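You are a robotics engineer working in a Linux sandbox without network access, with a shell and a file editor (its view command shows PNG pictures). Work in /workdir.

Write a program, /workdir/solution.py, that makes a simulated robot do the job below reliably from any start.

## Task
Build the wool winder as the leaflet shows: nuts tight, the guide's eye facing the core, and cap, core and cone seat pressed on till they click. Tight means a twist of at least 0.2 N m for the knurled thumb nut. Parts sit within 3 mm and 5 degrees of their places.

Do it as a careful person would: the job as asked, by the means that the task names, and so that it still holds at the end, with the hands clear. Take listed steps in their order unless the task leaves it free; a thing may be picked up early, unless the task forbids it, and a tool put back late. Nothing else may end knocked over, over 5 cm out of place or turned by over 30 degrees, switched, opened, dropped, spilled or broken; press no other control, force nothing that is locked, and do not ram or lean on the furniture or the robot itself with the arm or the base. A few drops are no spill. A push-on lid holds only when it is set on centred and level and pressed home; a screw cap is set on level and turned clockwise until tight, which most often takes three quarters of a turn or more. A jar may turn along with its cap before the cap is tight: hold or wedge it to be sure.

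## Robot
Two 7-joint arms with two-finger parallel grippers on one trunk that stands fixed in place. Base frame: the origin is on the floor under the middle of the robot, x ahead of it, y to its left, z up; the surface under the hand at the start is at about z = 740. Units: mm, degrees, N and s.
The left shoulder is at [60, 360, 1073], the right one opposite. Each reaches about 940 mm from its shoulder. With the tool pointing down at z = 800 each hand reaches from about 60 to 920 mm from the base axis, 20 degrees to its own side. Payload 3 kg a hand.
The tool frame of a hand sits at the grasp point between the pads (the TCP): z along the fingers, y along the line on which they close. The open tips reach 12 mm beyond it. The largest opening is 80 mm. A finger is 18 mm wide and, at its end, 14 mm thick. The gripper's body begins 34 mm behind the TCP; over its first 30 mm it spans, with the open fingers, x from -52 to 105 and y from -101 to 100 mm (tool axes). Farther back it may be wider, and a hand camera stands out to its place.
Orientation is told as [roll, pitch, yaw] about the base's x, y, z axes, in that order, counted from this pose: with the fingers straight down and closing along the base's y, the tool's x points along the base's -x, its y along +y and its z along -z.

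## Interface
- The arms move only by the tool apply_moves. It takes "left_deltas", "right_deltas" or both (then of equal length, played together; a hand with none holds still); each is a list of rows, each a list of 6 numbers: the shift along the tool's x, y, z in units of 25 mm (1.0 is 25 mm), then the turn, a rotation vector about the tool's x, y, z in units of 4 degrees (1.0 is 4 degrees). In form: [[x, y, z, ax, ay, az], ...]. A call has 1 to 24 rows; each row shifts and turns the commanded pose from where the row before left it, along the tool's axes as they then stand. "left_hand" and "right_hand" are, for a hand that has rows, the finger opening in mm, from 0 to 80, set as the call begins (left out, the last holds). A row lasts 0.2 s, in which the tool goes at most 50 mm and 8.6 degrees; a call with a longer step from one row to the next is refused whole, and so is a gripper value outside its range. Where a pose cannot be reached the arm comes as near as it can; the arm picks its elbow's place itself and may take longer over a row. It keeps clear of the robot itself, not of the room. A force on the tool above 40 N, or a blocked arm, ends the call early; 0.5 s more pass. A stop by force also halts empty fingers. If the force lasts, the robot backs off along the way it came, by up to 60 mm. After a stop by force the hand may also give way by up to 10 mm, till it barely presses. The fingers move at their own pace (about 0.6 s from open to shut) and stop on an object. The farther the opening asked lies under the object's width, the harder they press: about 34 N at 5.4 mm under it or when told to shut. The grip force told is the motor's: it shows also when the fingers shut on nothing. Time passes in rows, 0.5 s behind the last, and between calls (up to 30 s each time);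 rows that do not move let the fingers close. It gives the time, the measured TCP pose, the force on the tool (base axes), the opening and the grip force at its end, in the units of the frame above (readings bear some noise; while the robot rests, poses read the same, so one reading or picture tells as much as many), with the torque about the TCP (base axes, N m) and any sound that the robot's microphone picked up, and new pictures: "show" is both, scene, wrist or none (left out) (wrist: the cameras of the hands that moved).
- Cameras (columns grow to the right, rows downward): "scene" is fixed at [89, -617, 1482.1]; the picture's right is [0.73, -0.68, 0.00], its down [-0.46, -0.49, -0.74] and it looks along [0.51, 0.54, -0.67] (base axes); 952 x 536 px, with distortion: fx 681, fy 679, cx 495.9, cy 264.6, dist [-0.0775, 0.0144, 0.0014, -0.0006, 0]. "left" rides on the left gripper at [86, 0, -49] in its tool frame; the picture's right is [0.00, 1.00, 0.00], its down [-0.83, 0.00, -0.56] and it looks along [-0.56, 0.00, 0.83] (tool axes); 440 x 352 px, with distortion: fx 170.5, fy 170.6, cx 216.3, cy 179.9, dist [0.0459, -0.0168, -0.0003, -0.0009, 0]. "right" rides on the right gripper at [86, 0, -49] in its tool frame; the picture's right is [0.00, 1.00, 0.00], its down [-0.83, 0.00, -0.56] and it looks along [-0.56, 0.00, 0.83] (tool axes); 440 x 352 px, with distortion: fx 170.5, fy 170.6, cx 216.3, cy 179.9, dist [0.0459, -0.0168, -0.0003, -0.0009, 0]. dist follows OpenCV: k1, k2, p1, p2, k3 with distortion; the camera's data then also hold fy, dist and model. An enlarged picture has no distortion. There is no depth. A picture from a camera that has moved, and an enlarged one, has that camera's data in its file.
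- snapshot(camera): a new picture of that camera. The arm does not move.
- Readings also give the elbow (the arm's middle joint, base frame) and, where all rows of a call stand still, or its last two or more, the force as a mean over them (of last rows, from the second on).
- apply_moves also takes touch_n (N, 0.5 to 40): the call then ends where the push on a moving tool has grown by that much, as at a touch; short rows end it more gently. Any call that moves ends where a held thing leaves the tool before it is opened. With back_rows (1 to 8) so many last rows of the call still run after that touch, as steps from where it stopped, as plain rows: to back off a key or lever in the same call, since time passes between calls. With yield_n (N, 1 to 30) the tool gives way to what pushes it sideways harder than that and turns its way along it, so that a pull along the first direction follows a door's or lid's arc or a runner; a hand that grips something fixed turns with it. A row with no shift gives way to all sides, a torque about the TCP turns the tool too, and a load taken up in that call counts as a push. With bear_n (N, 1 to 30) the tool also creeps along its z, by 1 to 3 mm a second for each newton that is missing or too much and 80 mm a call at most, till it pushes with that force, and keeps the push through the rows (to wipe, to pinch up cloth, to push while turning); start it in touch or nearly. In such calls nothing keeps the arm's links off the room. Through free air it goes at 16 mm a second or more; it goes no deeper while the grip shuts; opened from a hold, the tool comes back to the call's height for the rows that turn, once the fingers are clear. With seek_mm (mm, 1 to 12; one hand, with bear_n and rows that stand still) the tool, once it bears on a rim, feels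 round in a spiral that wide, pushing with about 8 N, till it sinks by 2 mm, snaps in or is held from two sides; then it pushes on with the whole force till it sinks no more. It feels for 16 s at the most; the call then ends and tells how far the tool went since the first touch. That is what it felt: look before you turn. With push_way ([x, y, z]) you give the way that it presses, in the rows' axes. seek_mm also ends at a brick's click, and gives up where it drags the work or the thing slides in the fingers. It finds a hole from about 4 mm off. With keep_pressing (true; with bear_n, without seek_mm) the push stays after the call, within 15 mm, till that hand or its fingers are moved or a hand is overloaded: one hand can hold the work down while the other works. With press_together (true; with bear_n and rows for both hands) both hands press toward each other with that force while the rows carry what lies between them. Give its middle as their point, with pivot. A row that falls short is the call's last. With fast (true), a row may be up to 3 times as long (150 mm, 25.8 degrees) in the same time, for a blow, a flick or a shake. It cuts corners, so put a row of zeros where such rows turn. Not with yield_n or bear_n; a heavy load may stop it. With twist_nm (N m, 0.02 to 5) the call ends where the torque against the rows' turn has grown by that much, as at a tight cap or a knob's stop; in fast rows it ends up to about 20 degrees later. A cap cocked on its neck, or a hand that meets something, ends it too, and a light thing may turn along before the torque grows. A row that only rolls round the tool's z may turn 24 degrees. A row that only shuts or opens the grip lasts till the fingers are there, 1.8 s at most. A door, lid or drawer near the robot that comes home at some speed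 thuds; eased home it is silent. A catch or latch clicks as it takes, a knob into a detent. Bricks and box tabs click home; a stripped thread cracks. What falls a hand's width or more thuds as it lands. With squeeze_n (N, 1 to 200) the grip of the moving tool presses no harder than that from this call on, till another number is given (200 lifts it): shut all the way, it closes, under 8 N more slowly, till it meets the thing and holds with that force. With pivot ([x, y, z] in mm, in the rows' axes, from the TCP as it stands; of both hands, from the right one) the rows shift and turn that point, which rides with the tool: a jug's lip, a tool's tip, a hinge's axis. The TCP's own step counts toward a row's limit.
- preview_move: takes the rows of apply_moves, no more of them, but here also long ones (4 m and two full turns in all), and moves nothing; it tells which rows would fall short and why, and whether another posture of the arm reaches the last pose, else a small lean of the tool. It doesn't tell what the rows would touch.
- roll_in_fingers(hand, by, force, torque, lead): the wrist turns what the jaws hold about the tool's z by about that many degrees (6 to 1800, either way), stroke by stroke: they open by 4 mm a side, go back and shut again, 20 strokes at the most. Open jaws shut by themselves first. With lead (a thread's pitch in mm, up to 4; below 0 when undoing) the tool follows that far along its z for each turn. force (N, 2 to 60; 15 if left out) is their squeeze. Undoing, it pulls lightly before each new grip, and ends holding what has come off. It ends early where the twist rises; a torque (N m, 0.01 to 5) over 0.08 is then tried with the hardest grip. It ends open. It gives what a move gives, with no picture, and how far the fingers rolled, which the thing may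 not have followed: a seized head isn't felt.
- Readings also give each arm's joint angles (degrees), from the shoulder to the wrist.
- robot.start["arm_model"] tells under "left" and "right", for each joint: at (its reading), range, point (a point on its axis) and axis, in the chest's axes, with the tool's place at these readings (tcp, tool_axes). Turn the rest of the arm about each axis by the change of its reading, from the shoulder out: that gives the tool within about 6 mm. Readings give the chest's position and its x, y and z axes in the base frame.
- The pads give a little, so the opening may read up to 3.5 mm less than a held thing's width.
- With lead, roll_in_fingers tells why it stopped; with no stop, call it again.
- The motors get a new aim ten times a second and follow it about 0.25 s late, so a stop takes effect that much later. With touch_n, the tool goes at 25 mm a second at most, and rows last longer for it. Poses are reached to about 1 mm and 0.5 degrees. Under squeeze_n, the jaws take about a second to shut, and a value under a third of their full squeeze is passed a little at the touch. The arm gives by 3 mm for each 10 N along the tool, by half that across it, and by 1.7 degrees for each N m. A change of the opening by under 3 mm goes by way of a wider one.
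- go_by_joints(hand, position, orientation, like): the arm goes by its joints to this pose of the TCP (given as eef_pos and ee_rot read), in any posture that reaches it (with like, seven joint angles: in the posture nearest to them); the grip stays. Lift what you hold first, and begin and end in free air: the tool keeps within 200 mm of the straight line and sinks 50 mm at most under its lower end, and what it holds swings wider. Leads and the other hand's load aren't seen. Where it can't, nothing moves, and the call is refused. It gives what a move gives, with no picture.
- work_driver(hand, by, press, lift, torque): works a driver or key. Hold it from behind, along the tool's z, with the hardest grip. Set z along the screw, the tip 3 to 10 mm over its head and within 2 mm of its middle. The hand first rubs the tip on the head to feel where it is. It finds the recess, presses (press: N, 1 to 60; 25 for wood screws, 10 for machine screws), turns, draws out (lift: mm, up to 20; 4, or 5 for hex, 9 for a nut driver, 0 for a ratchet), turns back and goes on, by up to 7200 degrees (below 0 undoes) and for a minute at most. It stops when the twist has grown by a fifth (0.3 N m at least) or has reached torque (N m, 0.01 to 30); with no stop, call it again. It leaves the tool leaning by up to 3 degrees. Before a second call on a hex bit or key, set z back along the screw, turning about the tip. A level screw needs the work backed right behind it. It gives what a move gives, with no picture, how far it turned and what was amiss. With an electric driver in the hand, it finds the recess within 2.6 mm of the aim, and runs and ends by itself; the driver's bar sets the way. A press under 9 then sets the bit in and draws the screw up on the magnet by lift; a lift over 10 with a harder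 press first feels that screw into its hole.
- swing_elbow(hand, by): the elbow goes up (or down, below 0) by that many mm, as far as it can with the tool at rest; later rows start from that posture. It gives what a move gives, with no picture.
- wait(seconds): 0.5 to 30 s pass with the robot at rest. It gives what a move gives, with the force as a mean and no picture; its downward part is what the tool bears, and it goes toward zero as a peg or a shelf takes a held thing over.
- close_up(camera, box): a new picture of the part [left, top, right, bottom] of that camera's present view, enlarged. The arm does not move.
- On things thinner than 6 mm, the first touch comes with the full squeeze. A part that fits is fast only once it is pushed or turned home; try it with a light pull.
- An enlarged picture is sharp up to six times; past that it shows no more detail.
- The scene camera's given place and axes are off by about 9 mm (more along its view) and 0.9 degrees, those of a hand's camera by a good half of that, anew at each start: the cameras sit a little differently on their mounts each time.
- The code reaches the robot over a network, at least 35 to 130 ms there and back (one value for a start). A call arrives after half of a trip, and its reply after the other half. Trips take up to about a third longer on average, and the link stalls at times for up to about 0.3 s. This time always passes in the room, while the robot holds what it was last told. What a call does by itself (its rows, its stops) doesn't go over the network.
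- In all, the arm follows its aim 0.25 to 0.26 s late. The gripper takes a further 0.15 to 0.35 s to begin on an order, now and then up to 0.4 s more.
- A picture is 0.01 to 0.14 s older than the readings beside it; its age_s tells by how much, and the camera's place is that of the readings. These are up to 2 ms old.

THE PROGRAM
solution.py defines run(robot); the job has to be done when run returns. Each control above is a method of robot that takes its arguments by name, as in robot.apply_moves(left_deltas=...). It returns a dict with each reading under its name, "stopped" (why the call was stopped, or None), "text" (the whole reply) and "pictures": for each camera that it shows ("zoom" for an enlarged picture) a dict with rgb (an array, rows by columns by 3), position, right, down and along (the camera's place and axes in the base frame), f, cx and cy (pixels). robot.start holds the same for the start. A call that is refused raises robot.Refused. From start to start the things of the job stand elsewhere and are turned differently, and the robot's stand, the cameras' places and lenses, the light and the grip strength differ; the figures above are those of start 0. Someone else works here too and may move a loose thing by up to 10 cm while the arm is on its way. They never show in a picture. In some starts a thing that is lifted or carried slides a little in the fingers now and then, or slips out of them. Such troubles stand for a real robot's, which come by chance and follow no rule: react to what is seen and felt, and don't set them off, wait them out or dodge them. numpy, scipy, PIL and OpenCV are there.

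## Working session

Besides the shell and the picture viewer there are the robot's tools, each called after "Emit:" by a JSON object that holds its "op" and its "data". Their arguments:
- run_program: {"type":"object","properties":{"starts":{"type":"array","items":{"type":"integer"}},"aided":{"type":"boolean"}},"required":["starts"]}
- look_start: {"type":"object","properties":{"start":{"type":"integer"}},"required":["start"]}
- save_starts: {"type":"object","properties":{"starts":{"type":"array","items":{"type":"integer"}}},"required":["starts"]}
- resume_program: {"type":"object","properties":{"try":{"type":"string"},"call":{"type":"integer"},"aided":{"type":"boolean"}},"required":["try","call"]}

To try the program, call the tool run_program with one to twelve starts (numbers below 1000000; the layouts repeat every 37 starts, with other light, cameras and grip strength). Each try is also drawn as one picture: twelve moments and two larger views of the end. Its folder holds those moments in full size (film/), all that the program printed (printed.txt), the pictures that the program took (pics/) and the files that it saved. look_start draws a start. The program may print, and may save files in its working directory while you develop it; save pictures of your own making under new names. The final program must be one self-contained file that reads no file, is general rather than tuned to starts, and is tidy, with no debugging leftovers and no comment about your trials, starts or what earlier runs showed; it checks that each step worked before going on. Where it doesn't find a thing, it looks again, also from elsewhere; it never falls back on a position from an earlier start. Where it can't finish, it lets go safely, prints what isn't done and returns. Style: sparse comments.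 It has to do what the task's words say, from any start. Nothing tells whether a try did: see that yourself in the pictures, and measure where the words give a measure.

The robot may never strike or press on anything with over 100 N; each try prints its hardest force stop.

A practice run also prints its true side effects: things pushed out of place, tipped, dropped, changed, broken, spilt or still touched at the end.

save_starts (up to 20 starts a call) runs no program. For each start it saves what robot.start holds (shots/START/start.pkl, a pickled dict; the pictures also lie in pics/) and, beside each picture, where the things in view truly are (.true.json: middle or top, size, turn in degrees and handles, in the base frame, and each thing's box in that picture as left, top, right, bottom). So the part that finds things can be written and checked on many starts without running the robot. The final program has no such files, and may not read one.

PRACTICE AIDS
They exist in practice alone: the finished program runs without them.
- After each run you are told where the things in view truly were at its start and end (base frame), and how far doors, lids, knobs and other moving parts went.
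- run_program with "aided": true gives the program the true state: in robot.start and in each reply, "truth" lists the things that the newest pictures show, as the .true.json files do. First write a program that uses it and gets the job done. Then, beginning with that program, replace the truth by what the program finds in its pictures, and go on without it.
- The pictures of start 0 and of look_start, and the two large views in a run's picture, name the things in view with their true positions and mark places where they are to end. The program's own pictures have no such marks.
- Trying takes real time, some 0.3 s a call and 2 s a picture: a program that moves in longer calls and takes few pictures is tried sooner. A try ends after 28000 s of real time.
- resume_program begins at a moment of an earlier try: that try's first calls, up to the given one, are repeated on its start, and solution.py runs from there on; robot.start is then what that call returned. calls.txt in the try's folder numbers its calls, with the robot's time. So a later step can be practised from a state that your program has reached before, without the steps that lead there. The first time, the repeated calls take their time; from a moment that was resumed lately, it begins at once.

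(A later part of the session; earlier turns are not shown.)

```bash
cd /workdir/dev; cat m_vision.py m_arm.py
```

```text
# ---------------------------------------------------------------- pictures

# log(red / green) and log(blue / green) of each colour, with the table's as the camera's white balance
TABLE_CHROMA = np.array([-0.25, -0.21])
CHROMAS = [('table', -0.25, -0.21), ('table', -0.43, -0.38), ('plain', 0.0, 0.0), ('plain', 0.0, -0.1),
           ('blue', -0.3, 0.24), ('blue', -0.55, 0.35), ('teal', -0.8, 0.0), ('teal', -1.3, 0.02),
           ('green', -0.85, -0.75), ('yellow', 0.2, -1.15), ('yellow', 0.3, -1.7), ('red', 0.9, -0.7),
           ('red', 0.65, -0.15), ('red', 1.2, -0.2), ('wood', 0.28, -0.5)]
COLOURS = ['table', 'blue', 'plain', 'teal', 'green', 'yellow', 'red', 'wood']
FAINT = 0.25
WIDE = (4, 3, 2, 1.4, 0.9, 0.6)


def chroma_of(rgb):
    soft = cv2.GaussianBlur(rgb.astype(np.float32), (0, 0), 0.8) + 5
    return np.log(soft[..., ::2] / soft[..., 1:2]), soft.mean(2)


class Camera:
    """What is known of a hand's camera: how it sits on its mount and how it shows the table."""

    def __init__(self):
        self.mount, self.tint, self.light = np.zeros(7), np.zeros(2), 140.0

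    def balance(self, views):
        chroma, light = (np.concatenate(x) for x in zip(*(chroma_of(view.rgb[::2, ::2]) for view in views)))
        green = (chroma[..., 0] < -0.08) & (chroma[..., 1] < -0.04) & (light > 50)
        if green.any():
            self.tint, self.light = np.median(chroma[green], 0) - TABLE_CHROMA, np.median(light[green])


class View:
    """A picture without distortion and the camera that took it."""

    def __init__(self, picture, camera, hand):
        self.rgb, self.camera, self.hand = np.ascontiguousarray(picture['rgb']), camera, hand
        self.f, self.c = picture['f'], np.array([picture['cx'], picture['cy']])
        axes = Rotation.from_matrix(np.c_[picture['right'], picture['down'], picture['along']])
        self.given = Pose(picture['position'], axes.as_matrix())
        self.size = np.array(self.rgb.shape[1::-1])
        self.blockers = [hand]
        self.soft = cv2.GaussianBlur(np.sqrt(self.rgb.astype(np.float32) + 12), (0, 0), 0.9)
        self.update()

    def update(self):
        mount = self.camera.mount
        self.pose = self.given @ Pose(mount[:3], turn(mount[3:6]))
        self.focal = self.f * (1 + mount[6] / 100)

    def sorted(self):
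        """Each pixel's colour, its brightness as a share of the table's around it, and whether it is bluish."""
        chroma, light = chroma_of(self.rgb)
        chroma -= self.camera.tint.astype(np.float32)
        nearest = np.argmin([(chroma[..., 0] - a) ** 2 + (chroma[..., 1] - b) ** 2 for _, a, b in CHROMAS], 0)
        names = np.array([COLOURS.index(name) for name, _, _ in CHROMAS], np.uint8)[nearest]
        table = ((names == COLOURS.index('table')) & (light > 35)).astype(np.float32)
        weight, total = (cv2.blur(x, (151, 151)) for x in (table, table * light))
        tone = light * (weight + 0.01) / (total + 0.008 * self.camera.light)
        names[(tone < 0.3) & (names <= COLOURS.index('blue'))] = COLOURS.index('plain')
        return names, tone, (chroma[..., 1] - chroma[..., 0] > 0.13) & (tone > 0.5)

    def grain(self):
        """The way of the edge at each pixel, as a doubled angle, with a length under one."""
        gx, gy = (cv2.Sobel(self.soft, -1, a, 1 - a, scale=1 / 8) for a in (1, 0))
        xx, yy, xy = (gx * gx).sum(2), (gy * gy).sum(2), (gx * gy).sum(2)
        return np.dstack([xx - yy, 2 * xy]) / (xx + yy + FAINT ** 2)[..., None]

    def mask(self, *colours):
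        return np.isin(COLOURS, colours)[self.sorted[0]]

    def project(self, points):
        q = (np.asarray(points, float) - self.pose.p) @ self.pose.R
        scale = self.focal / np.maximum(q[..., 2], 1.0)
        return np.stack([q[..., 0] * scale + self.c[0], q[..., 1] * scale + self.c[1]], -1)

    def rays(self, pixels):
        d = (np.asarray(pixels, float) - self.c) / self.focal
        return np.concatenate([d, np.ones_like(d[..., :1])], -1) @ self.pose.R.T

    def on_level(self, pixels, z):
        d = self.rays(pixels)
        return self.pose.p + d * (z - self.pose.p[2]) / np.minimum(d[..., 2:], -1e-3)

    def scale(self, point):
        """Pixels per mm at a point."""
        return self.focal / max((point - self.pose.p) @ self.pose.axis, 1.0)

    def inside(self, pixels, border=2):
        return ((pixels >= border) & (pixels <= self.size - 1 - border)).all(-1)

    def shows(self, points, border=2):
        """The share of these points that lie in the picture."""
        return self.inside(self.project(points), border).mean()

    def sees(self, points):
        """The share of these points that lie in the picture and behind nothing."""
        seen = self.inside(self.project(points))
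        for shape, pose in self.blockers:
            seen[seen] = ~shape.hides(pose.inv(points[seen]), pose.inv(self.pose.p), 0.3)
        return seen.mean()

    def showing(self, mask):
        """This view with a mask for its picture."""
        view = copy.copy(self)
        view.soft = cv2.GaussianBlur(np.dstack([mask * np.float32(3)] * 3), (0, 0), 1.2)
        return view

    def silhouette(self, shape, pose):
        mask = np.zeros(self.size[::-1], np.uint8)
        pixels = (np.clip(self.project(pose(shape.corners)), -2e4, 2e4) * 16).astype(np.int32)
        for piece in np.split(pixels, np.cumsum([len(piece) for piece in shape.pieces[:-1]], dtype=int)):
            cv2.fillConvexPoly(mask, cv2.convexHull(piece), 1, shift=4)
        return mask.view(bool)


class Edges:
    """Where a picture should show the edges of a shape, and what it shows across them."""

    STEP = 0.5

    def __init__(self, view, shape, pose):
        eye = pose.inv(view.pose.p)
        points, tangents = shape.edges(eye)
        world = pose(points)
        pixels = view.project(world)
        along = view.project(world + tangents @ pose.R.T * 0.1) - pixels
        self.scale = view.scale(world.mean(0))
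        keep = view.inside(pixels, 3) & (np.linalg.norm(along, axis=1) > 0.025 * self.scale)
        keep[keep] = ~shape.hides(points[keep], eye)
        for other, place in view.blockers:
            keep[keep] = ~other.hides(place.inv(world[keep]), place.inv(view.pose.p), 0.3)
        self.view, self.points = view, points[keep]
        self.world, self.pixels, self.normals = world[keep], pixels[keep], unit(along[keep][:, ::-1] * [1, -1])
        self.offsets = self.strength = self.ridge = None

    def support(self, shifts=((0, 0, 0),)):
        """For each shift, how well the picture's edges follow the shape's: about 0 for chance, 1 at best."""
        if len(self.points) < 8:
            return np.zeros(len(shifts))
        some = slice(None, None, len(self.points) // 200 + 1)
        view, (nx, ny) = self.view, self.normals[some].T
        points, shifts = np.float32(view.pose.inv(self.world[some])), np.float32(np.array(shifts) @ view.pose.R)
        x, y, z = (points[:, i] + shifts[:, [i]] for i in range(3))
        x, y = (np.float32(view.focal) * q / z + np.float32(c) for q, c in zip((x, y), view.c))
        grain = cv2.remap(view.grain, x, y, cv2.INTER_LINEAR).reshape(len(shifts), -1)
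        return grain @ np.float32(np.c_[nx * nx - ny * ny, 2 * nx * ny]).ravel() / len(points)

    def sample(self, reach):
        half = int(max(reach * self.scale, 3) / self.STEP) + 2
        self.offsets = np.arange(-half, half + 1) * self.STEP
        steps = np.arange(-half - 1, half + 2) * self.STEP
        x, y = (np.float32(self.pixels[:, [i]] + steps * self.normals[:, [i]]) for i in (0, 1))
        nx, ny = np.float32(self.normals.T[..., None])
        profile = sum(cv2.remap(self.view.soft, x + k * ny, y - k * nx, cv2.INTER_CUBIC,
                                borderMode=cv2.BORDER_REPLICATE) for k in (-1.6, 0, 1.6)) / 3
        self.strength = s = np.sqrt((profile[:, 2:] - profile[:, :-2]) ** 2 @ np.ones(3, np.float32))
        self.ridge = np.zeros_like(s)
        self.ridge[:, 1:-1] = np.sqrt(s[:, 1:-1]) * ((s[:, 1:-1] >= s[:, :-2]) & (s[:, 1:-1] > s[:, 2:]))
        return self

    def shift(self, pose):
        return ((self.view.project(pose(self.points)) - self.pixels) * self.normals).sum(1)

    def peaks(self, around, spread):
        """For each point the offset of the best edge near an offset, and its weight."""
        s = self.strength
        merit = self.ridge * np.exp(-0.5 * ((self.offsets - around[:, None]).astype(np.float32) / spread) ** 2)
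        k = np.clip(merit.argmax(1), 1, s.shape[1] - 2)
        i = np.arange(len(k))
        a, b, c = s[i, k - 1], s[i, k], s[i, k + 1]
        offset = self.offsets[k] + self.STEP * np.clip((c - a) / np.maximum(2 * (2 * b - a - c), 1e-6), -1, 1)
        return offset, b ** 2 / (b ** 2 + FAINT ** 2) * (self.ridge[i, k] > 0)


def support(views, kind, pose):
    edges = [Edges(view, kind.shape, pose) for view in views]
    return sum(e.support()[0] * len(e.points) for e in edges) / max(sum(len(e.points) for e in edges), 1)


def snap(view, kind, poses, radius, ways=((1, 0, 0), (0, 1, 0))):
    """The pose, among these and their shifts along two ways, whose edges the picture shows best."""
    step = max(1.5 / view.scale(poses[0](kind.middle)), radius / 24)
    count = int(radius / step)
    grid = (np.indices((2 * count + 1,) * 2).reshape(2, -1).T - count) * step
    grid = grid[np.hypot(*grid.T) <= radius]
    shifts, toll = grid @ np.array(ways, float), 0.03 * (grid ** 2).sum(1) / max(radius, 1) ** 2
    scores = np.array([Edges(view, kind.shape, pose).support(shifts) - toll for pose in poses])
    i, k = np.unravel_index(scores.argmax(), scores.shape)
    return poses[i].shifted(shifts[k])


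def adjust(views, shape, place, spreads, reaches, x=None):
    """Fits the argument of place, which gives the shape's pose, to the edges in the views."""
    prior = 1 / np.array(spreads, float) ** 2
    x = np.zeros(len(prior)) if x is None else x
    for reach in reaches:
        pose = place(x)
        edges = [e.sample(2 * reach) for e in (Edges(view, shape, pose) for view in views) if len(e.points)]
        if not edges:
            break
        J = np.array([np.concatenate([e.shift(pose) for e in edges])
                      for pose in map(place, x + 0.02 * np.eye(len(x)))]).T / 0.02
        counts = [len(e.points) for e in edges]
        scale = np.repeat([e.scale for e in edges], counts)
        noise = np.maximum(0.3 * scale, 1.2) * max(reach, 1)
        d = np.zeros(len(x))
        for _ in range(4):
            now = np.split(J @ d, np.cumsum(counts)[:-1])
            offset, weight = np.hstack([e.peaks(c, max(reach * e.scale, 1.2)) for e, c in zip(edges, now)])
            weight = weight / (noise * (1 + ((offset - J @ d) / np.maximum(reach * scale / 2, 0.6)) ** 2)) ** 2
            d = np.linalg.solve(J.T @ (J * weight[:, None]) + np.diag(prior), J.T @ (weight * offset) - prior * x)
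        x = x + d
    place(x)
    return x


def refine(views, kind, pose, spreads, axes=np.eye(3), reaches=(1.6, 0.9, 0.6)):
    """Fits a pose; the spreads tell how far it may shift along the axes and turn about them."""
    middle = pose(kind.middle)

    def place(x):
        vector = axes @ x[3:]
        if not kind.period:
            vector = vector - pose.axis * (vector @ pose.axis)
        return pose.turned(vector, middle).shifted(axes @ x[:3])

    return place(adjust(views, kind.shape, place, spreads, reaches))


def spins(kind, pose, step=2.0, span=None):
    """The pose turned about the part's own axis, in steps."""
    span = kind.period if span is None else span
    return [pose @ Pose(R=rot_z(a)) for a in np.arange(-span / 2, span / 2 + 0.1, step)]


def centre_of(mask):
    x, y, w, h = cv2.boundingRect(mask.view(np.uint8))
    m = cv2.moments(mask[y:y + h + 1, x:x + w + 1].astype(np.uint8), True)
    return np.array([m['m10'], m['m01']]) / max(m['m00'], 1) + [x, y]


class Blob:
    """A patch of a part's main colour; where the picture is not 'telling', a part could hide."""

    def __init__(self, view, mask, telling):
        self.view, self.mask, self.telling = view, mask, telling | mask
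        self.centre, self.area = centre_of(mask), np.count_nonzero(mask)

    def shown(self, kind, pose):
        return self.view.silhouette(kind.shape, pose) & self.telling

    def overlap(self, kind, pose):
        whole = self.view.silhouette(kind.shape, pose)
        shown = whole & self.telling
        share = np.count_nonzero(shown) / max(np.count_nonzero(whole), 1)
        return np.count_nonzero(shown & self.mask) / np.count_nonzero(shown | self.mask) * min(1, 0.3 + share)

    def place(self, kind, pose):
        """The pose shifted on its level till the part covers the patch."""
        middle = pose(kind.middle)
        aim = self.view.on_level(self.centre, middle[2])
        pose = pose.shifted(aim - middle)
        for _ in range(2):
            shown = self.shown(kind, pose)
            if shown.any():
                pose = pose.shifted(aim - self.view.on_level(centre_of(shown), middle[2]))
        return pose

    def fits_tone(self, kind):
        tone = np.percentile(self.view.sorted[1][self.mask], 60)
        return float(np.clip(1 - 3 * max(kind.tone[0] - tone, tone - kind.tone[1]), 0.3, 1))


def disc_of(radius):
    return cv2.getStructuringElement(cv2.MORPH_ELLIPSE, (2 * int(radius) + 1,) * 2)


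# ---------------------------------------------------------------- the arms

LENS = Pose([86, 0, -49], np.array([[0, 1, 0], [-0.829, 0, -0.559], [-0.559, 0, 0.829]]).T)
STRETCH = 711.0
ROLLS = (-197.0, 107.0)


class Trouble(Exception):
    """A step did not work; it may be tried again."""


class Slipped(Trouble):
    pass


class Blocked(Trouble):
    pass


def note(*words):
    pass


@functools.lru_cache(None)
def fingers(opening):
    shape, h = Shape(), opening / 2
    for side in (1, -1):
        tip = rectangle(-9, 9, side * h, side * (h + 14.5))
        knuckle = rectangle(-10.5, 10.5, side * (h + 9), side * (h + 27.5))
        shape.solid(tip, -8, 12).solid(knuckle, -34, -22)
        shape.pieces.append(np.r_[at_height(knuckle, -22), at_height(tip, -8)])
    return shape


PALM = (Shape().solid(rectangle(-23, 23, -101, 101), -70, -34).solid(rectangle(-32, 32, -101, 101), -100, -55)
        .solid(rectangle(-56, -23, -17, 17), -90, -50).solid(rectangle(68, 116, -23, 23), -97, -44)
        .solid(rectangle(23, 68, -20, 20), -100, -62))
WRIST = (Shape().solid(polygon(52, 12), -170, -100).solid(rectangle(-35, 35, -95, 95), -165, -100)
         .solid(polygon(75, 12), -280, -170))
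HAND_CLOUD = np.r_[PALM.cloud(8), WRIST.cloud(25)]
HAND_CLOUD = HAND_CLOUD[np.maximum(PALM.distance(HAND_CLOUD), -HAND_CLOUD[:, 2] - 101) > -1]
# balls that fill the wrist's bend and the forearm's end: outward from the tool's axis, aside, toward the elbow
BEND = np.array([(88, 10, 0), (88, -35, 0), (88, -80, 0), (78, 35, 0), (60, -100, 0), (105, -45, 0), (88, -20, 70)])
UNDERSIDE = np.r_[at_height(polygon(16, 4), -52), at_height(polygon(40, 9), -35)]
FINGER_CLOUD = np.r_[fingers(0).cloud(4.5), fingers(0).corners]
FINGER_CLOUD = FINGER_CLOUD[np.abs(FINGER_CLOUD[:, 1]) > 3]


def hand_cloud(opening):
    return np.r_[FINGER_CLOUD + np.sign(FINGER_CLOUD) * [0, opening / 2, 0], HAND_CLOUD]


def pointing_down(p, yaw=0.0, pitch=0.0):
    return Pose(p, rot_z(yaw) @ turn([0, pitch, 0]) @ TOOL_DOWN)


def backed(tool, by):
    return tool.shifted(-tool.axis * by)


def stacked(poses):
    return np.array([pose.p for pose in poses]), np.array([pose.R for pose in poses])


class Arm:
    def __init__(self, robot, side):
        self.robot, self.side, self.sign = robot, side, 1 if side == 'left' else -1
        self.shoulder = np.array([60.0, 360.0 * self.sign, 1073.0])
        self.park = pointing_down([430, 480 * self.sign, 1030])
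        self.camera, self.optics = Camera(), robot.start['pictures'][side]
        self.load = self.grip = self.base = None
        self.clicks = 0
        self.read(robot.start)
        self.aim, self.held_width = self.pose, 0.0

    def read(self, reply):
        def reading(name):
            return reply[f'{self.side}_{name}']

        R = Rotation.from_euler('xyz', reading('ee_rot'), degrees=True).as_matrix() @ TOOL_DOWN
        self.pose, self.joints = Pose(reading('eef_pos'), R), list(reading('joint angles'))
        self.force, self.torque = np.array(reading('contact_force')), np.array(reading('wrist_torque'))
        self.width, self.text, self.stopped = reading('gripper_width'), reply['text'], reply['stopped']
        heard = str(reply.get('heard'))
        self.clicks += heard.count('snap') - heard.count('pop')
        if self.load:
            self.load.pose = self.pose @ self.grip

    def posture(self, p, R):
        """How far the arm is stretched and its last joint is turned with the tool at these poses."""
        z = R[..., 2]
        back = self.shoulder - (p - 207 * z)
        along = (back * z).sum(-1)
        stretch = np.hypot(np.linalg.norm(back - along[..., None] * z, axis=-1) - 88, along)
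        back = back + 150 * UP
        roll = self.sign * np.degrees(np.arctan2((back * R[..., 1]).sum(-1), (back * R[..., 0]).sum(-1)))
        return stretch, wrap(roll + 45) - 45

    def wrist(self, p, R):
        """Points under the wrist's bend, with the tool at these poses."""
        z = R[..., 2]
        back = unit(self.shoulder + 150 * UP - (p - 207 * z))
        aside = unit(np.cross(z, back))
        centres = BEND @ np.stack([np.cross(aside, z), aside, back], -2) + (p - 207 * z)[..., None, :]
        return (centres[..., None, :] + UNDERSIDE).reshape(*p.shape[:-1], -1, 3)

    def strain(self, p, R, give=0.0):
        """Zero for easy poses, more near the arm's limits, infinite beyond them."""
        stretch, roll = self.posture(p, R)
        room = np.minimum(roll - ROLLS[0], ROLLS[1] - roll) - 20 * np.hypot(R[..., 0, 2], R[..., 1, 2])
        cost = np.maximum(stretch - 685, 0) / 12 + np.maximum(30 - room, 0) / 15
        return np.where((stretch < STRETCH) & (stretch > 230) & (room > -give), cost, np.inf)

    def effort(self, goal):
        """Roughly the seconds that it takes to get to a pose."""
        rolls = self.posture(*stacked([self.aim, goal]))[1]
        return max(norm(goal.p - self.aim.p) / 240, abs(rolls[1] - rolls[0]) / 42) / 3

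    def glide(self, a, b):
        """Poses from a to b, rolling the way that the last joint allows."""
        lean = turn_of(swing(a.axis, b.axis))
        spin = Pose(R=(turn(lean) @ a.R).T @ b.R).yaw
        options = []
        for angle in (spin, spin - np.copysign(360, spin)):
            count = int(max(norm(b.p - a.p) / 8, np.hypot(angle, norm(lean)) / 2.5)) + 2
            poses = [Pose(a.p + t * (b.p - a.p), turn(t * lean) @ a.R @ rot_z(t * angle))
                     for t in np.linspace(0, 1, count)]
            options.append((np.abs(np.diff(self.posture(*stacked(poses))[1])).max() > 90, abs(angle), poses))
        return min(options, key=lambda option: option[:2])[2]

    def rows(self, path, mm, degrees):
        """Rows along a path, none longer than given; a pose given twice is a stop at a corner."""
        rows, last, spent = [], self.aim, 0.0

        def step_to(pose):
            nonlocal last, spent
            rows.append(np.r_[last.inv(pose.p) / 25, turn_of(last.R.T @ pose.R) / 4].tolist())
            last, spent = pose, 0.0

        for a, b in zip([self.aim] + path, path):
            vector = turn_of(a.R.T @ b.R)
            length, done = max(norm(b.p - a.p) / mm, norm(vector) / degrees), 0.0
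            while spent + length - done > 1:
                done += 1 - spent
                step_to(Pose(a.p + (b.p - a.p) * done / length, a.R @ turn(vector * done / length)))
            spent += length - done
            if a is b and spent:
                step_to(b)
                step_to(b)
        step_to(path[-1])
        return rows

    def play(self, rows, opening=None, **options):
        """Plays rows; tells whether they ran to their end."""
        if opening is not None:
            options[f'{self.side}_hand'] = float(np.clip(opening, 0, 80))
        for i in range(0, len(rows), 24):
            self.read(self.robot.apply_moves(**{f'{self.side}_deltas': rows[i:i + 24]}, **options))
            for row in np.array(rows[i:i + 24]):
                self.aim = self.aim @ Pose(row[:3] * 25, turn(row[3:] * 4))
            cut_short = bool(self.stopped) or 'out of reach' in self.text
            if 'on the row' in self.text:
                self.aim = Pose(self.pose.p, self.aim.R if not np.any(np.array(rows)[:, 3:]) else self.pose.R)
            elif cut_short or 'bear_n' in options or 'yield_n' in options:
                self.aim = self.pose
            if self.load and self.width < max(self.held_width - 5, 2):
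                raise Slipped(f'the {self.load.kind.name} left the fingers')
            if cut_short:
                return False
        return True

    def go(self, path, opening=None, mm=48.0, degrees=8.3, **options):
        path = path if isinstance(path, list) else [path]
        return self.play(self.rows(path, mm, degrees), opening, **options)

    def pause(self, rows=1, opening=None, **options):
        return self.play([[0.0] * 6] * rows, opening, **options)

    def roll(self, angle, step=24.0, **options):
        count = int(abs(angle) / step) + 1
        return self.play([[0.0] * 5 + [float(angle) / count / 4]] * count, **options)

    def tighten(self, angle, torque):
        """Turns a nut by an angle at most, with the hardest grip; tells whether the twist rose to this torque."""
        self.read(self.robot.roll_in_fingers(hand=self.side, by=int(angle), force=60, torque=torque, lead=1.0))
        note('  tighten', torque, [x for x in self.text.split('\n') if x.startswith(('fingers', 'stopped', 'heard'))])
        self.rebase()
        return 'torque asked' in (self.stopped or '')

    def rebase(self):
        """Counts the next move from where the tool is, so that it makes up for the error so far."""
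        self.aim = self.pose

    @property
    def wound(self):
        return abs(self.joints[0]) > 110 or max(abs(self.joints[2]), abs(self.joints[4])) > 70

    def unwind(self):
        """Goes by the joints to the parking place, with the elbow straight up."""
        like = [18.0 * self.sign, -25.0, 0.0, 148.0, 0.0, 57.0, 18.0 * self.sign]
        self.read(self.robot.go_by_joints(hand=self.side, position=self.park.p.tolist(), orientation=[0.0] * 3, like=like))
        self.rebase()

    def would_reach(self, *goals):
        path = [pose for a, b in zip((self.aim,) + goals, goals) for pose in self.glide(a, b)]
        stops = [self.aim] + path[len(path) % 20 or 1::len(path) // 20 + 1] + path[-1:]
        rows = [np.r_[a.inv(b.p) / 25, turn_of(a.R.T @ b.R) / 4].tolist() for a, b in zip(stops, stops[1:])]
        return 'would fall short' not in self.robot.preview_move(**{f'{self.side}_deltas': rows})['text']

    def picture(self, box):
        reply = self.robot.close_up(camera=self.side, box=[int(x) for x in box])
        return View(reply['pictures']['zoom'], self.camera, (fingers(round(self.width)), self.pose))

    def look(self, points, margin=8.0):
        """An enlarged picture that holds these points."""
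        q = (self.pose @ LENS @ Pose(self.camera.mount[:3], turn(self.camera.mount[3:6]))).inv(points)
        depth = np.maximum(q[:, 2:], 20)
        flat = q[:, :2] / depth
        r2 = np.minimum((flat ** 2).sum(1, keepdims=True), 2)
        f, (k1, k2) = self.optics['f'], self.optics['dist'][:2]
        pixels = f * flat * (1 + k1 * r2 + k2 * r2 ** 2) + [self.optics['cx'], self.optics['cy']]
        size = np.array(self.optics['rgb'].shape[1::-1])
        low, high = (np.clip(x, 0, size) for x in (pixels.min(0), pixels.max(0)))
        extent = size * np.clip(((high - low + 2 * f * margin / depth.mean()) / size).max(), 1 / 5.5, 1)
        corner = np.clip((low + high - extent) / 2, 0, size - extent)
        return self.picture(np.r_[corner, corner + extent])
```

```bash
cd /workdir/dev; cat m_world.py
```

```text
# ---------------------------------------------------------------- the table

class Thing:
    def __init__(self, kind, pose):
        self.kind, self.pose, self.seat, self.taken_from = kind, pose, None, None
        self.scores, self.blob, self.views, self.hinders = {kind: 0.0}, None, [], None

    @property
    def centre(self):
        return self.pose(self.kind.middle)

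    @property
    def corners(self):
        return self.pose(self.kind.corners)

    def accounts_for(self, other):
        inner = other.pose(0.7 * (other.kind.cloud[::7] - other.kind.middle) + other.kind.middle)
        return (self.kind.shape.distance(self.pose.inv(inner)).min() < 0
                or other.kind.colours[0] in self.kind.colours + self.kind.trim
                and other.blob.view.silhouette(self.kind.shape, self.pose)[other.blob.mask].mean() > 0.6)


class Grid:
    CORNER, EXTENT = np.array([100.0, -950.0]), np.array([1200.0, 1900.0])

    def __init__(self, cell):
        self.cell, self.size = cell, (self.EXTENT / cell).astype(int)

    def cells(self, points):
        index = np.clip(((points[..., :2] - self.CORNER) / self.cell + 0.5).astype(int), 0, self.size - 1)
        return index[..., 0], index[..., 1]

    def spots(self, index):
        return self.CORNER + np.asarray(index) * self.cell


class Terrain(Grid):
    """The height of whatever stands on each spot of the table, widened a little and a lot."""

    def __init__(self, things):
        super().__init__(1.5)
        heights = np.full(self.size, TABLE, np.float32)
        for thing in things:
            points = thing.pose(thing.kind.cloud)
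            np.maximum.at(heights, self.cells(points), points[:, 2].astype(np.float32))
        self.near = cv2.dilate(heights, disc_of(2))
        self.wide = cv2.dilate(self.near, disc_of(8))

    def gap(self, points, wide=False):
        return (points[..., 2] - (self.wide if wide else self.near)[self.cells(points)]).min(-1)


class Plan(Grid):
    """Pictures laid together on a level plane."""

    def __init__(self, views, height, mask_of):
        super().__init__(3.5)
        points = at_height(self.spots(np.indices(self.size).reshape(2, -1).T), TABLE + height)
        total, count = np.zeros((2, *self.size), np.float32)
        for view in views:
            pixels = view.project(points).reshape(*self.size, 2).astype(np.float32)
            shown = ~view.silhouette(*view.hand)
            total += cv2.remap((mask_of(view) & shown).astype(np.float32), pixels, None, cv2.INTER_LINEAR)
            count += cv2.remap(shown.astype(np.float32), pixels, None, cv2.INTER_LINEAR)
        self.share = total / np.maximum(count, 0.01)

    def outline(self):
        solid = cv2.morphologyEx((self.share > 0.4).astype(np.uint8), cv2.MORPH_OPEN, disc_of(3))
        contour = max(cv2.findContours(solid, cv2.RETR_EXTERNAL, cv2.CHAIN_APPROX_SIMPLE)[0], key=cv2.contourArea)
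        return self.spots(cv2.convexHull(contour)[:, 0, ::-1])

    def match(self, inner, outer, yaws):
        """The pose on the table at which one rectangle is filled best, and a wider one around it least."""
        half, best = int(np.linalg.norm(outer, axis=1).max() / self.cell) + 1, []
        spots = (np.indices((2 * half + 1,) * 2).transpose(1, 2, 0) - half) * self.cell
        for yaw in yaws:
            local = spots @ rot_z(yaw)[:2, :2]
            body, rim = (((local > box[0]) & (local < box[2])).all(-1) for box in (inner, outer))
            rim &= ~body
            score = cv2.filter2D(self.share, -1, body / body.sum() - rim / rim.sum())
            best.append((score.max(), yaw, self.spots(np.unravel_index(score.argmax(), score.shape))))
        score, yaw, spot = max(best, key=by_first)
        return Pose([*spot, TABLE], rot_z(yaw)) if score > 0.45 else None


def find_plate(views, kind, outline, top, mask_of, lift=0.0):
    """The two poses, end for end, of a flat oblong thing."""
    middle = np.r_[outline.mean(0), -lift]
    inner = outline - middle[:2]
    pose = Plan(views, top + lift, mask_of).match(inner, inner + 12 * np.sign(inner), range(0, 180, 5))
    if pose is None:
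        raise Trouble(f'the {kind.name} is not in sight')
    return [pose @ Pose(R=rot_z(a)) @ Pose(-middle) for a in (0, 180)]


def best_views(views, kind, pose, count=4):
    corners, middle = pose(kind.corners[::3]), pose(kind.middle)
    merits = [(view.shows(corners) and view.sees(corners), view.scale(middle), view) for view in views]
    return [view for share, scale, view in sorted(merits, key=lambda m: -m[0] ** 3 * m[1]) if share > 0.3][:count]


def settle(views, kind, pose, radius=8.0, reaches=(3, 1.6, 0.9, 0.6)):
    """Fits a thing that rests on a level surface; gives how well it fits, and the pose."""
    views = best_views(views, kind, pose)
    if not views:
        return 0.0, pose
    upright = angle_between(pose.axis, UP) < 3
    if upright and kind.round:
        poses = spins(kind, pose, 2.0)
    else:
        poses = [pose.turned(UP * a, pose(kind.middle)) for a in np.arange(-4, 5) * 50 / max(kind.radius, 25)]
    lean = 0.01 if upright else 2.0
    pose = refine(views, kind, snap(views[0], kind, poses, radius), (3, 3, 0.15, lean, lean, 3), reaches=reaches)
    return support(views, kind, pose), pose


def meeting_point(views, pixels):
    """The point nearest to the rays through these pixels."""
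    across = [np.eye(3) - np.outer(d, d) for d in (unit(view.rays(at)) for view, at in zip(views, pixels))]
    return np.linalg.solve(sum(across), sum(A @ view.pose.p for A, view in zip(across, views)))


def fill_with_cover(signs, pose):
    """Moves the cover's face over the pixels that speak for it (1) and off those that speak against it (-1)."""
    outline = at_height(COVER_OUTLINE, 3) - COVER.middle
    face, wider = patch(*outline[[0, 1, 3, 2]], 8), outline + np.sign(outline) * [5, 5, 0]
    rim = np.vstack([np.linspace(a, b, int(norm(b - a) / 6)) for a, b in zip(wider, np.roll(wider, 1, 0))])
    centre, random = pose(COVER.middle), np.random.default_rng(0)
    mean, spread = np.zeros(6), np.diag([15, 15, 20, 22, 10, 8]) ** 2
    for _ in range(16):
        x = random.multivariate_normal(mean, spread, 400)
        R = pose.R @ Rotation.from_rotvec(x[:, 3:], degrees=True).as_matrix()
        points, score = np.r_[face, rim] @ R.transpose(0, 2, 1) + centre + x[:, None, :3], 0
        for view, sign in signs.items():
            seen = cv2.remap(sign, np.float32(view.project(points)), None, cv2.INTER_LINEAR)
            score += seen[:, :len(face)].mean(1) - 0.6 * np.maximum(seen[:, len(face):], 0).mean(1)
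        best = x[score.argsort()[-50:]]
        mean, spread = best.mean(0), 0.3 * spread + 0.7 * np.cov(best.T)
    return pose.turned(pose.R @ mean[3:], centre).shifted(mean[:3])


def fit_cover(views, pose):
    """The better of the cover's two fits, end for end; only its small hole tells them apart."""
    ends = [refine(views, COVER, end, (4, 4, 4, 5, 5, 5), reaches=WIDE)
            for end in (pose, pose.turned(pose.axis * 180, pose(COVER.middle)))]
    return max(((support(views, COVER, end), end) for end in ends), key=by_first)


def orientations(kind):
    count = 160 if kind.round else 90
    z = 1 - (2 * np.arange(count) + 1) / count
    a = np.arange(count) * np.pi * (3 - np.sqrt(5))
    axes = np.r_[[UP], np.c_[np.sqrt(1 - z * z) * np.cos(a), np.sqrt(1 - z * z) * np.sin(a), z], [-UP]]
    turns = [0] if kind.round else range(0, kind.period, 24)
    return [swing(UP, axis) @ rot_z(t) for axis in axes if axis[2] > -0.1 or not kind.flips for t in turns]


def fit_freely(blobs, kind):
    """Fits a thing that may lie in any way to its patches in pictures from different sides."""
    eyes, views = [blob.view for blob in blobs], list(dict.fromkeys(blob.view for blob in blobs))
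    centre = meeting_point(eyes, [blob.centre for blob in blobs])

    def sunk(pose):
        return max(TABLE - 1.5 - pose(kind.corners)[:, 2].min(), 0)

    def centred(pose):
        shown = [blob.shown(kind, pose) for blob in blobs]
        if all(mask.any() for mask in shown):
            pose = pose.shifted(centre - meeting_point(eyes, [centre_of(mask) for mask in shown]))
        return np.mean([blob.overlap(kind, pose) for blob in blobs]) - sunk(pose) / 100, pose

    def best(turns, count):
        poses = [Pose(centre - R @ kind.mass, R) for R in turns]
        for keep in (8, 3, 1):
            poses = [pose for _, pose in sorted(map(centred, poses), key=by_first)[-keep * count:]]
        return poses

    starts = best(orientations(kind), 6) + best([rot_z(a) @ R for R in kind.rests for a in range(0, 360, 12)
                                                 if not (a and kind.round and abs(R[2, 2]) > 0.99)], 4)
    starts += best([R for R in kind.rests if kind.round and abs(R[2, 2]) > 0.99], 2)
    fits = []
    for pose in starts:
        pose = snap(views[0], kind, spins(kind, pose, 3.0) if kind.round else [pose], 4.0, views[0].pose.R.T[:2])
        pose = refine(views, kind, pose, (4, 4, 4, 10, 10, 10), reaches=WIDE)
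        fit = support(views, kind, pose) - sunk(pose) / 10
        fits.append((fit + 0.7 * np.mean([blob.overlap(kind, pose) for blob in blobs]), fit, pose))
    return max(fits, key=by_first)[1:]


class World:
    """The two arms and what they have seen."""

    def __init__(self, robot):
        self.robot, self.arms = robot, [Arm(robot, 'left'), Arm(robot, 'right')]
        self.things, self.base, self.table, self.rack, self.surveyed = [], None, None, None, False
        self.misses = []

    def other(self, arm):
        return self.arms[arm is self.arms[0]]

    def parts(self, kind=None):
        return [thing for thing in self.things if thing.kind in ([kind] if kind else PARTS)]

    def terrain(self, *without):
        held = [arm.load for arm in self.arms]
        return Terrain([thing for thing in self.things if thing not in held and thing not in without])

    # moving

    def route(self, arm, goal, opening):
        """A path over and around the things on the table; a load is kept low."""
        terrain, cloud = self.terrain(), hand_cloud(max(opening, arm.width))
        if arm.load:
            cloud = np.r_[cloud, arm.grip(arm.load.kind.cloud)]
        line, R = stacked(arm.glide(arm.aim, goal))
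        span = (line[-1] - line[0]) * [1, 1, 0]
        t, near = np.linspace(0, 1, len(line)), norm(span) < 25 and len(line) < 12
        clouds, options = (cloud if near else thinned(cloud, 11)) @ R.transpose(0, 2, 1), []
        clouds = np.concatenate([clouds, arm.wrist(line, R) - line[:, None]], 1)
        for bow, skew in [(0, 1)] + list(itertools.product((-0.4, -0.2, 0.2, 0.4), (0.6, 1, 1.7))) * (norm(span) > 70):
            p = line + np.outer(np.sin(np.pi * t ** skew) * bow, np.cross(span, UP))
            z = p[:, 2] - terrain.gap(clouds + p[:, None], not near) + (3 if near else 14 if arm.load else 22)
            if not arm.load or near:
                z = np.maximum(z, np.maximum(p[:, 2], TABLE + 110 * (norm(span) > 70)))
            z = np.r_[line[0, 2], ndimage.maximum_filter1d(z, 1 if near else 7), line[-1, 2]]
            p[:, 2] = np.minimum(np.maximum.accumulate(z), np.maximum.accumulate(z[::-1])[::-1])[1:-1]
            length = np.linalg.norm(np.diff(p, axis=0), axis=1).sum()
            beyond = np.isinf(arm.strain(p, R)).sum() + (p[:, 0] < 260).sum()
            options.append((length * (1 + (p[:, 2].mean() - TABLE) / 60) + 300 * abs(bow) + 2000 * beyond, p))
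        p = min(options, key=by_first)[1]
        if p[:, 2].max() > TABLE + 480:
            raise Trouble('there is no clear way')
        path = [Pose(*pose) for pose in zip(p, R)]
        return path[:1] * int(p[0, 2] > line[0, 2] + 4) + path + path[-1:] * int(p[-1, 2] > line[-1, 2] + 4) + [goal]

    def travel(self, arm, goal, opening=None, alone=True):
        if alone:
            self.park(self.other(arm))
        path = self.route(arm, goal, arm.width if opening is None else opening)
        if not arm.go(path, opening, mm=32 if arm.load else 48):
            raise Blocked(f'the {arm.side} arm did not get through')

    def park(self, arm):
        if norm(arm.pose.p - arm.park.p) > 40:
            self.travel(arm, arm.park, alone=False)
            if arm.wound and not arm.load:
                note('unwind', arm.side, arm.joints)
                arm.unwind()

    def vantage(self, arms, centre, distance, seen_from=(), pitches=(0, 20, -18), facing=None, thing=None):
        """An arm and a pose for it whose camera sees a point, from a new side."""
        terrain, cloud, options = self.terrain(), thinned(hand_cloud(80), 11), []
        for arm, yaw, pitch, far in itertools.product(arms, range(0, 360, 20), pitches, (1, 1.35, 1.8)):
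            R = pointing_down(centre, yaw, pitch).R
            sight = R @ LENS.axis
            tool = Pose(centre - sight * distance * far - R @ LENS.p, R)
            cost = arm.strain(tool.p, R) + 4 * (far - 1) + 0.3 * (pitch != pitches[0]) + arm.effort(tool)
            if np.isfinite(cost) and terrain.gap(np.r_[tool(cloud), arm.wrist(tool.p, R)], True) > 10:
                cost += sum(max(55 - angle_between(sight, centre - view.pose.p), 0) / 5 for view in seen_from)
                cost += 0 if facing is None else abs(wrap(yaw - facing)) / 12
                if thing:
                    cost += 6 * (1 - self.openness(thing, tool(LENS.p)))
                else:
                    cost += 4 * (terrain.gap(centre - np.outer(np.arange(40, distance, 3), sight)) < 0)
                options.append((cost, arm, tool))
        if not options:
            raise Trouble('no camera can get there')
        return min(options, key=by_first)[1:]

    def visit(self, centre, distance, radius, arms=None, **options):
        arm, tool = self.vantage(arms or [arm for arm in self.arms if not arm.load], centre, distance, **options)
        self.travel(arm, tool, 80)
        return arm.look(centre[None], radius)

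    # looking

    def blockers(self, thing, eye, without=()):
        """The shapes and poses of the things that may hide a thing from an eye."""
        others = [other for other in self.things if other.kind.colours and other is not thing and other not in without]
        centres, radii = np.array([other.centre for other in others]), [other.kind.radius for other in others]
        ray = thing.centre + np.outer(np.linspace(0, 1, 25), eye - thing.centre)
        near = np.linalg.norm(ray[:, None] - centres, axis=2).min(0) - radii < thing.kind.radius
        return [(other.kind.shape, other.pose) for other in itertools.compress(others, near)]

    def shade(self, views, thing, without=()):
        for view in views:
            view.blockers = [view.hand] + self.blockers(thing, view.pose.p, without)
        return views

    def openness(self, thing, eye):
        """The share of a thing's edges that no other thing hides from an eye."""
        points = thing.pose(thing.kind.shape.edges(thing.pose.inv(eye))[0][::4])
< truncated lines 295-299 >
...ble, from other places at each attempt."""
        views, shift = [], ((0, 0), (70, -70), (-50, 60), (130, 20), (0, -140))[attempt % 5]
        for arm in self.arms:
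            pictures = []
            for x, z, pitch, lefts in ((500, 1130, 24, (10, 218)), (600, 1080, 0, (20, 200))):
                tool = pointing_down([0, 0, 0], 0, pitch)
                tool = tool.shifted([x + shift[0], (290 + shift[1]) * arm.sign, z] - tool(LENS.p))
                self.travel(arm, tool, 80, alone=False)
                pictures += [arm.picture((left, 60, left + 220, 236)) for left in lefts]
            if arm.base is None:
                arm.camera.balance(pictures)
            self.park(arm)
            views += pictures
        return views

    def calibrate(self, arm, views, base):
        """Fits the place of the hand's camera, and the base's, to pictures of the base from several sides."""
        outline = base(at_height(BASE_OUTLINE, PLATE))
        views = [view for view in views if view.camera is arm.camera]
        for u, yaw in ((20, 60), (60, -20), (120, -100), (50, -170)):
            centre = base([90 + arm.sign * (u - 90), -20, PLATE])
            views.append(self.visit(centre, 235, 135, [arm], pitches=(8, 0, 20), facing=arm.sign * yaw))
        used = [view for view in views if view.shows(np.r_[outline, [base.p]]) > 0.3]

        def fit(views, shape, reaches, x=None):
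            def place(x):
                arm.camera.mount = x[:7]
                for view in views:
                    view.update()
                return base.turned(x[10:]).shifted(x[7:10])

            x = adjust(views, shape, place, (8, 8, 8, 1, 1, 1, 0.3, 20, 20, 0.2, 0.02, 0.02, 3), reaches, x)
            return x, place(x)

        bare = [view.showing(view.mask('table')) for view in used]
        x, _ = fit(bare, Shape().outline(BASE_OUTLINE, PLATE / 2, 60), (24, 16, 10, 6, 4))
        _, arm.base = fit(used, BASE.shape, (5, 3.5, 2.5, 1.6, 1.1, 0.8, 0.6), x)
        for view in views:
            view.update()
        if support(used, BASE, arm.base) < 0.45:
            raise Trouble(f'the {arm.side} camera does not make out the base')
        return views

    def find_base(self, views):
        ends = find_plate(views, BASE, BASE_OUTLINE, PLATE, lambda view: view.mask('blue'))
        blue, label = Plan(views, PLATE, lambda view: view.mask('blue')), patch(*at_height(LABEL, 0)[[0, 1, 3, 2]], 3)
        self.base = Thing(BASE, min(ends, key=lambda pose: blue.share[blue.cells(pose(label))].mean()))

    def find_leaflet(self, views):
        self.table = Plan(views, 0, lambda view: view.mask('table')).outline()
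        leaflet = Plan(views, 0, lambda view: ~view.mask('table')).match(
            rectangle(-210, 210, 0, 25), rectangle(-235, 235, -18, 10), np.arange(-111, -68, 3))
        if leaflet is None:
            raise Trouble('the leaflet is not in sight')
        self.things = [self.base, Thing(LEAFLET, leaflet), Thing(WALL, leaflet)]

    def find_holders(self, views):
        """The cover on its stand and the guide in its rack."""
        ends = find_plate(views, RACK, rectangle(-30, 30, -20, 147), 7, lambda view: view.mask('wood', 'yellow'))
        self.rack = Thing(RACK, max((settle(views, RACK, pose) for pose in ends), key=by_first)[1])
        guides = [self.rack.pose @ Pose([0, 0, 8], rot_z(a)) for a in (0, 90)]
        guide = Thing(GUIDE, max(guides, key=lambda pose: support(views, GUIDE, pose)))
        ends = find_plate(views, COVER, COVER_OUTLINE, 6, lambda view: view.mask('plain') & ~self.covered(view)[0], 14.0)
        cover = max((settle(views, COVER, pose) for pose in ends), key=by_first)[1]
        self.things += [self.rack, guide, Thing(STAND, cover.raised(-14)), Thing(COVER, cover)]

    def find_cover(self, views, effort):
        """Looks for the cover, which may lie on other things and lean."""
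        signs, fits = {}, []
        for view in views:
            (known, outside), (_, tone, bluish) = self.covered(view), view.sorted
            white = view.mask('plain') & (tone > 0.8) & ~bluish & ~outside
            signs[view] = np.float32(np.where(white, 1 - 0.6 * known, -1) * ~view.silhouette(*view.hand))
        for lift in (0, 25, 50):
            with contextlib.suppress(Trouble):
                start = find_plate(views, COVER, COVER_OUTLINE, 6, lambda view: signs[view] > 0, lift)[0]
                near = best_views(self.shade(views, Thing(COVER, start)), COVER, start)
                pose = fill_with_cover({view: signs[view] for view in near}, start) if near else start
                fits.append((*fit_cover(near, pose), near))
        fit, pose, near = max(fits, key=lambda entry: entry[0], default=(0, None, None))
        note('cover', [round(float(f[0]), 2) for f in fits], pose and pose(COVER.middle), pose and pose.axis)
        if fit > 0.55 - 0.04 * effort:
            self.things.append(Thing(COVER, pose))
            self.things[-1].views = near

    def covered(self, view, *without):
        """The pixels that known things account for, and those off the table."""
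        known = view.silhouette(*view.hand)
        for thing in self.things:
            kind = thing.kind
            if kind.colours and thing not in without and view.shows(thing.corners, -150):
                grow = disc_of(1 + min(view.scale(thing.centre), 8) * (6 if kind is LEAFLET else 1.5))
                parts = [(FITTINGS, ['plain'])] * (kind is BASE) + [(kind.shape, kind.colours + kind.trim)]
                for shape, colours in parts:
                    grown = cv2.dilate(view.silhouette(shape, thing.pose).view(np.uint8), grow)
                    known |= grown.view(bool) & (view.mask(*colours) | view.sorted[2] & (kind is BASE))
        top = np.zeros((240, 380), np.uint8)
        grid = Grid(5.0)
        cv2.fillConvexPoly(top, np.array(grid.cells(self.table)).T[:, ::-1].astype(np.int32), 1)
        spots = view.on_level(np.indices(view.size[::-1]).transpose(1, 2, 0)[..., ::-1], TABLE)
        return known, cv2.erode(top, disc_of(1))[grid.cells(spots)] == 0

    def blobs(self, view, kind, known, outside, whole=False):
        mask, tone = view.mask(*kind.colours, *kind.trim * whole) & ~known & ~outside, view.sorted[1]
        mask &= (tone > 0.7 * kind.tone[0]) & (tone < 1.25 * kind.tone[1])
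        scale = view.scale(view.on_level(view.size / 2, TABLE))
        solid = cv2.morphologyEx(mask.view(np.uint8), cv2.MORPH_OPEN, disc_of(max(1, 0.6 * scale)))
        solid = cv2.morphologyEx(solid, cv2.MORPH_CLOSE, disc_of(2.5 * scale))
        telling = ~known & ~outside & ~view.mask(*kind.trim * (not whole))
        for contour in cv2.findContours(solid, cv2.RETR_EXTERNAL, cv2.CHAIN_APPROX_SIMPLE)[0]:
            area = cv2.contourArea(contour) / view.scale(view.on_level(contour[:, 0].mean(0), TABLE + 15)) ** 2
            if 0.12 * kind.areas[0] < area < 1.8 * kind.areas[1]:
                yield Blob(view, cv2.drawContours(np.zeros_like(solid), [contour], 0, 1, -1).view(bool), telling)

    def level(self, point, margin=0.0):
        for thing, outline, height in ((self.base, BASE_OUTLINE, PLATE), (self.rack, RACK.corners[:4, :2], 7)):
            q = thing.pose.inv(point)[:2]
            if ((q > outline[0] - margin) & (q < outline[2] + margin)).all():
                return TABLE + height
        return TABLE

    def lies_plainly(self, thing):
        """Whether a thing's height and lean go without saying."""
        low = thing.corners[:, 2].min() < TABLE + 2 and self.level(thing.centre, thing.kind.radius + 5) == TABLE
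        return bool(thing.seat) or abs(thing.pose.axis[2]) > 0.998 and (low and thing.kind.round
                                                                        or thing.kind in (COVER, GUIDE))

    def guesses(self, blob, kind, tumbled):
        """The ways for a part of this kind to make a patch, with how well they cover it."""
        level, options = self.level(blob.view.on_level(blob.centre, TABLE + 20)), []
        for R in kind.rests if tumbled or kind is CRANK else kind.rests[:1]:
            yaws = [0] if kind.round and abs(R[2, 2]) > 0.99 else range(0, 360, 24)
            poses = [blob.place(kind, Pose(R=rot_z(yaw)) @ kind.resting(R, level)) for yaw in yaws]
            options.append(max(((blob.overlap(kind, pose), pose) for pose in poses), key=by_first))
        options.sort(key=lambda option: -option[0])
        return [(overlap, pose, blob, kind) for overlap, pose in options[:3] if overlap > 0.75 * options[0][0]]

    def sightings(self, views, kinds, tumbled, without=()):
        """Parts of these kinds that the views may show, the likeliest first."""
        guesses, found = [], []
        for view in views:
            known, outside = self.covered(view, *without)
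            for kind in kinds:
                for blob in self.blobs(view, kind, known, outside):
                    guesses += self.guesses(blob, kind, tumbled)
        tried = []
        for overlap, pose, blob, kind in sorted(guesses, key=lambda guess: -guess[0] * guess[2].view.shows(
                guess[1](guess[3].corners))):
            thing = Thing(kind, pose)
            if overlap < 0.25 or any(other.kind is kind and norm(other.centre - thing.centre) < 7
                                     and angle_between(other.pose.axis, pose.axis) < 25 for other in tried):
                continue
            tried.append(Thing(kind, pose))
            near = best_views(self.shade(views, thing, without), kind, pose)
            if near and (kind is CRANK or overlap > 0.85
                         or support(near[:1], kind, snap(near[0], kind, [pose], 5.0)) > 0.15):
                fit, thing.pose = settle(near, kind, pose, 6.0, (1.6, 0.9))
                thing.scores[kind] = (fit + blob.overlap(kind, thing.pose) / 2) * blob.fits_tone(kind)
                thing.blob = blob
                found.append(thing)
        return sorted(found, key=lambda thing: -thing.scores[thing.kind] + 0.05 * (thing.pose.axis[2] < 0.9))

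    def identify(self, views, tumbled=True, effort=0):
        """Adds the missing parts that the views show; look-alikes keep a score for each kind."""
        if self.lacks(COVER):
            self.find_cover(views, effort)
        for coloured in (True, False):
            kinds = [kind for kind in PARTS
                     if (kind.colours[0] != 'plain') == coloured and kind is not COVER and self.lacks(kind)]
            new = []
            for thing in self.sightings(views, kinds, tumbled) if kinds else ():
                kind, score = thing.kind, thing.scores[thing.kind]
                clash = [other for other in self.parts()
                         if norm(other.centre - thing.centre) < 130 and other.accounts_for(thing)]
                if not clash and score > (0.3 if coloured else 0.5) - 0.03 * effort and self.lacks(kind):
                    new.append(thing)
                    self.things.append(thing)
                    thing.scores = {**dict.fromkeys(alikes(kind), 0.0), kind: score}
                for other in clash:
                    if other in new and kind in other.scores:
                        other.scores[kind] = max(other.scores[kind], score)
            for thing in new:
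                if thing.kind is CRANK and not self.study(thing):
                    self.things.remove(thing)

    def lacks(self, kind):
        return sum(len(self.parts(other)) - other.count for other in alikes(kind)) < 0

    def survey(self, attempt=0):
        views = self.overview(attempt)
        self.find_base(views)
        self.find_leaflet(views)
        views = [view for arm in self.arms for view in self.calibrate(arm, views, self.base.pose)]
        self.find_leaflet(views)
        self.base.pose = self.arms[0].base
        self.find_holders(views)
        self.identify(views, tumbled=False)
        self.surveyed = True
        return views

    def search(self, kind, near, effort):
        """Looks for a missing part: where it was last, then all over the table."""
        views = []
        for distance in (230, 330) if near is not None and not effort else ():
            views.append(self.visit(np.r_[near[:2], TABLE], distance, 0.62 * distance, seen_from=views,
                                    pitches=(20, 0, -18)))
            self.identify(views)
            if not self.lacks(kind):
                return
        self.identify(self.overview(effort + 1), effort=effort)

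    def examine(self, view, thing):
        """Checks in a close picture what a thing is and where it lies."""
        views, fits = self.shade([view] + thing.views, thing), []
        if thing.views and thing.kind is COVER:
            fits.append((*fit_cover(views[:2], thing.pose), COVER))
        elif thing.views:
            pose = refine(views, thing.kind, thing.pose, (1, 1, 1, 2, 2, 2))
            fits.append((support([view], thing.kind, pose), pose, thing.kind))
        else:
            for kind in alikes(thing.kind) if len(thing.scores) > 1 else [thing.kind]:
                pose = thing.pose.raised((thing.kind.height - kind.height) * min(thing.pose.axis[2], 0))
                fits.append((*settle(views, kind, pose, 10.0), kind))
        fit, pose, kind = max(fits, key=lambda entry: entry[0] / entry[2].clarity)
        note('examine', thing.kind.name, [(k.name, round(float(f), 2)) for f, _, k in fits], pose.p - thing.pose.p)
        if fit < 0.38 * kind.clarity or norm((pose.p - thing.pose.p)[:2]) > 5 and kind.round:
            return False
        thing.kind, thing.pose, thing.scores = kind, pose, {kind: 2.0}
        return True

    def study(self, thing):
        """Works out from several sides how a thing lies."""
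        views, blobs, kind = [], [], thing.kind
        while len({blob.view for blob in blobs}) < 2:
            if len(views) == 4 or kind is COVER:
                return False
            view = self.visit(thing.centre, 130 + kind.radius, kind.radius + 30, seen_from=views)
            views.append(view)
            for whole in {False, bool(kind.trim)}:
                patches = [(norm(blob.centre - view.project(thing.centre)) / view.scale(thing.centre), blob)
                           for blob in self.blobs(view, kind, *self.covered(view, thing), whole)]
                blobs += [blob for off, blob in sorted(patches, key=by_first)[:1] if off < kind.radius + 15]
        self.shade(views, thing)
        kinds = alikes(kind) if thing.scores[kind] < 2 else [kind]
        fits = [(*fit_freely(blobs, kind), kind) for kind in kinds]
        fit, pose, kind = max(fits, key=lambda entry: entry[0] / entry[2].clarity)
        note('study', [(k.name, round(float(f), 2)) for f, _, k in fits], pose(kind.middle), pose.axis)
        if fit < 0.4 * kind.clarity:
            return False
        if not kind.period:
            pose = pose @ Pose(R=rot_z(heading(pose.R[2])))
        thing.kind, thing.pose, thing.scores, thing.views = kind, pose, {kind: 2.0}, views
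        return True
```

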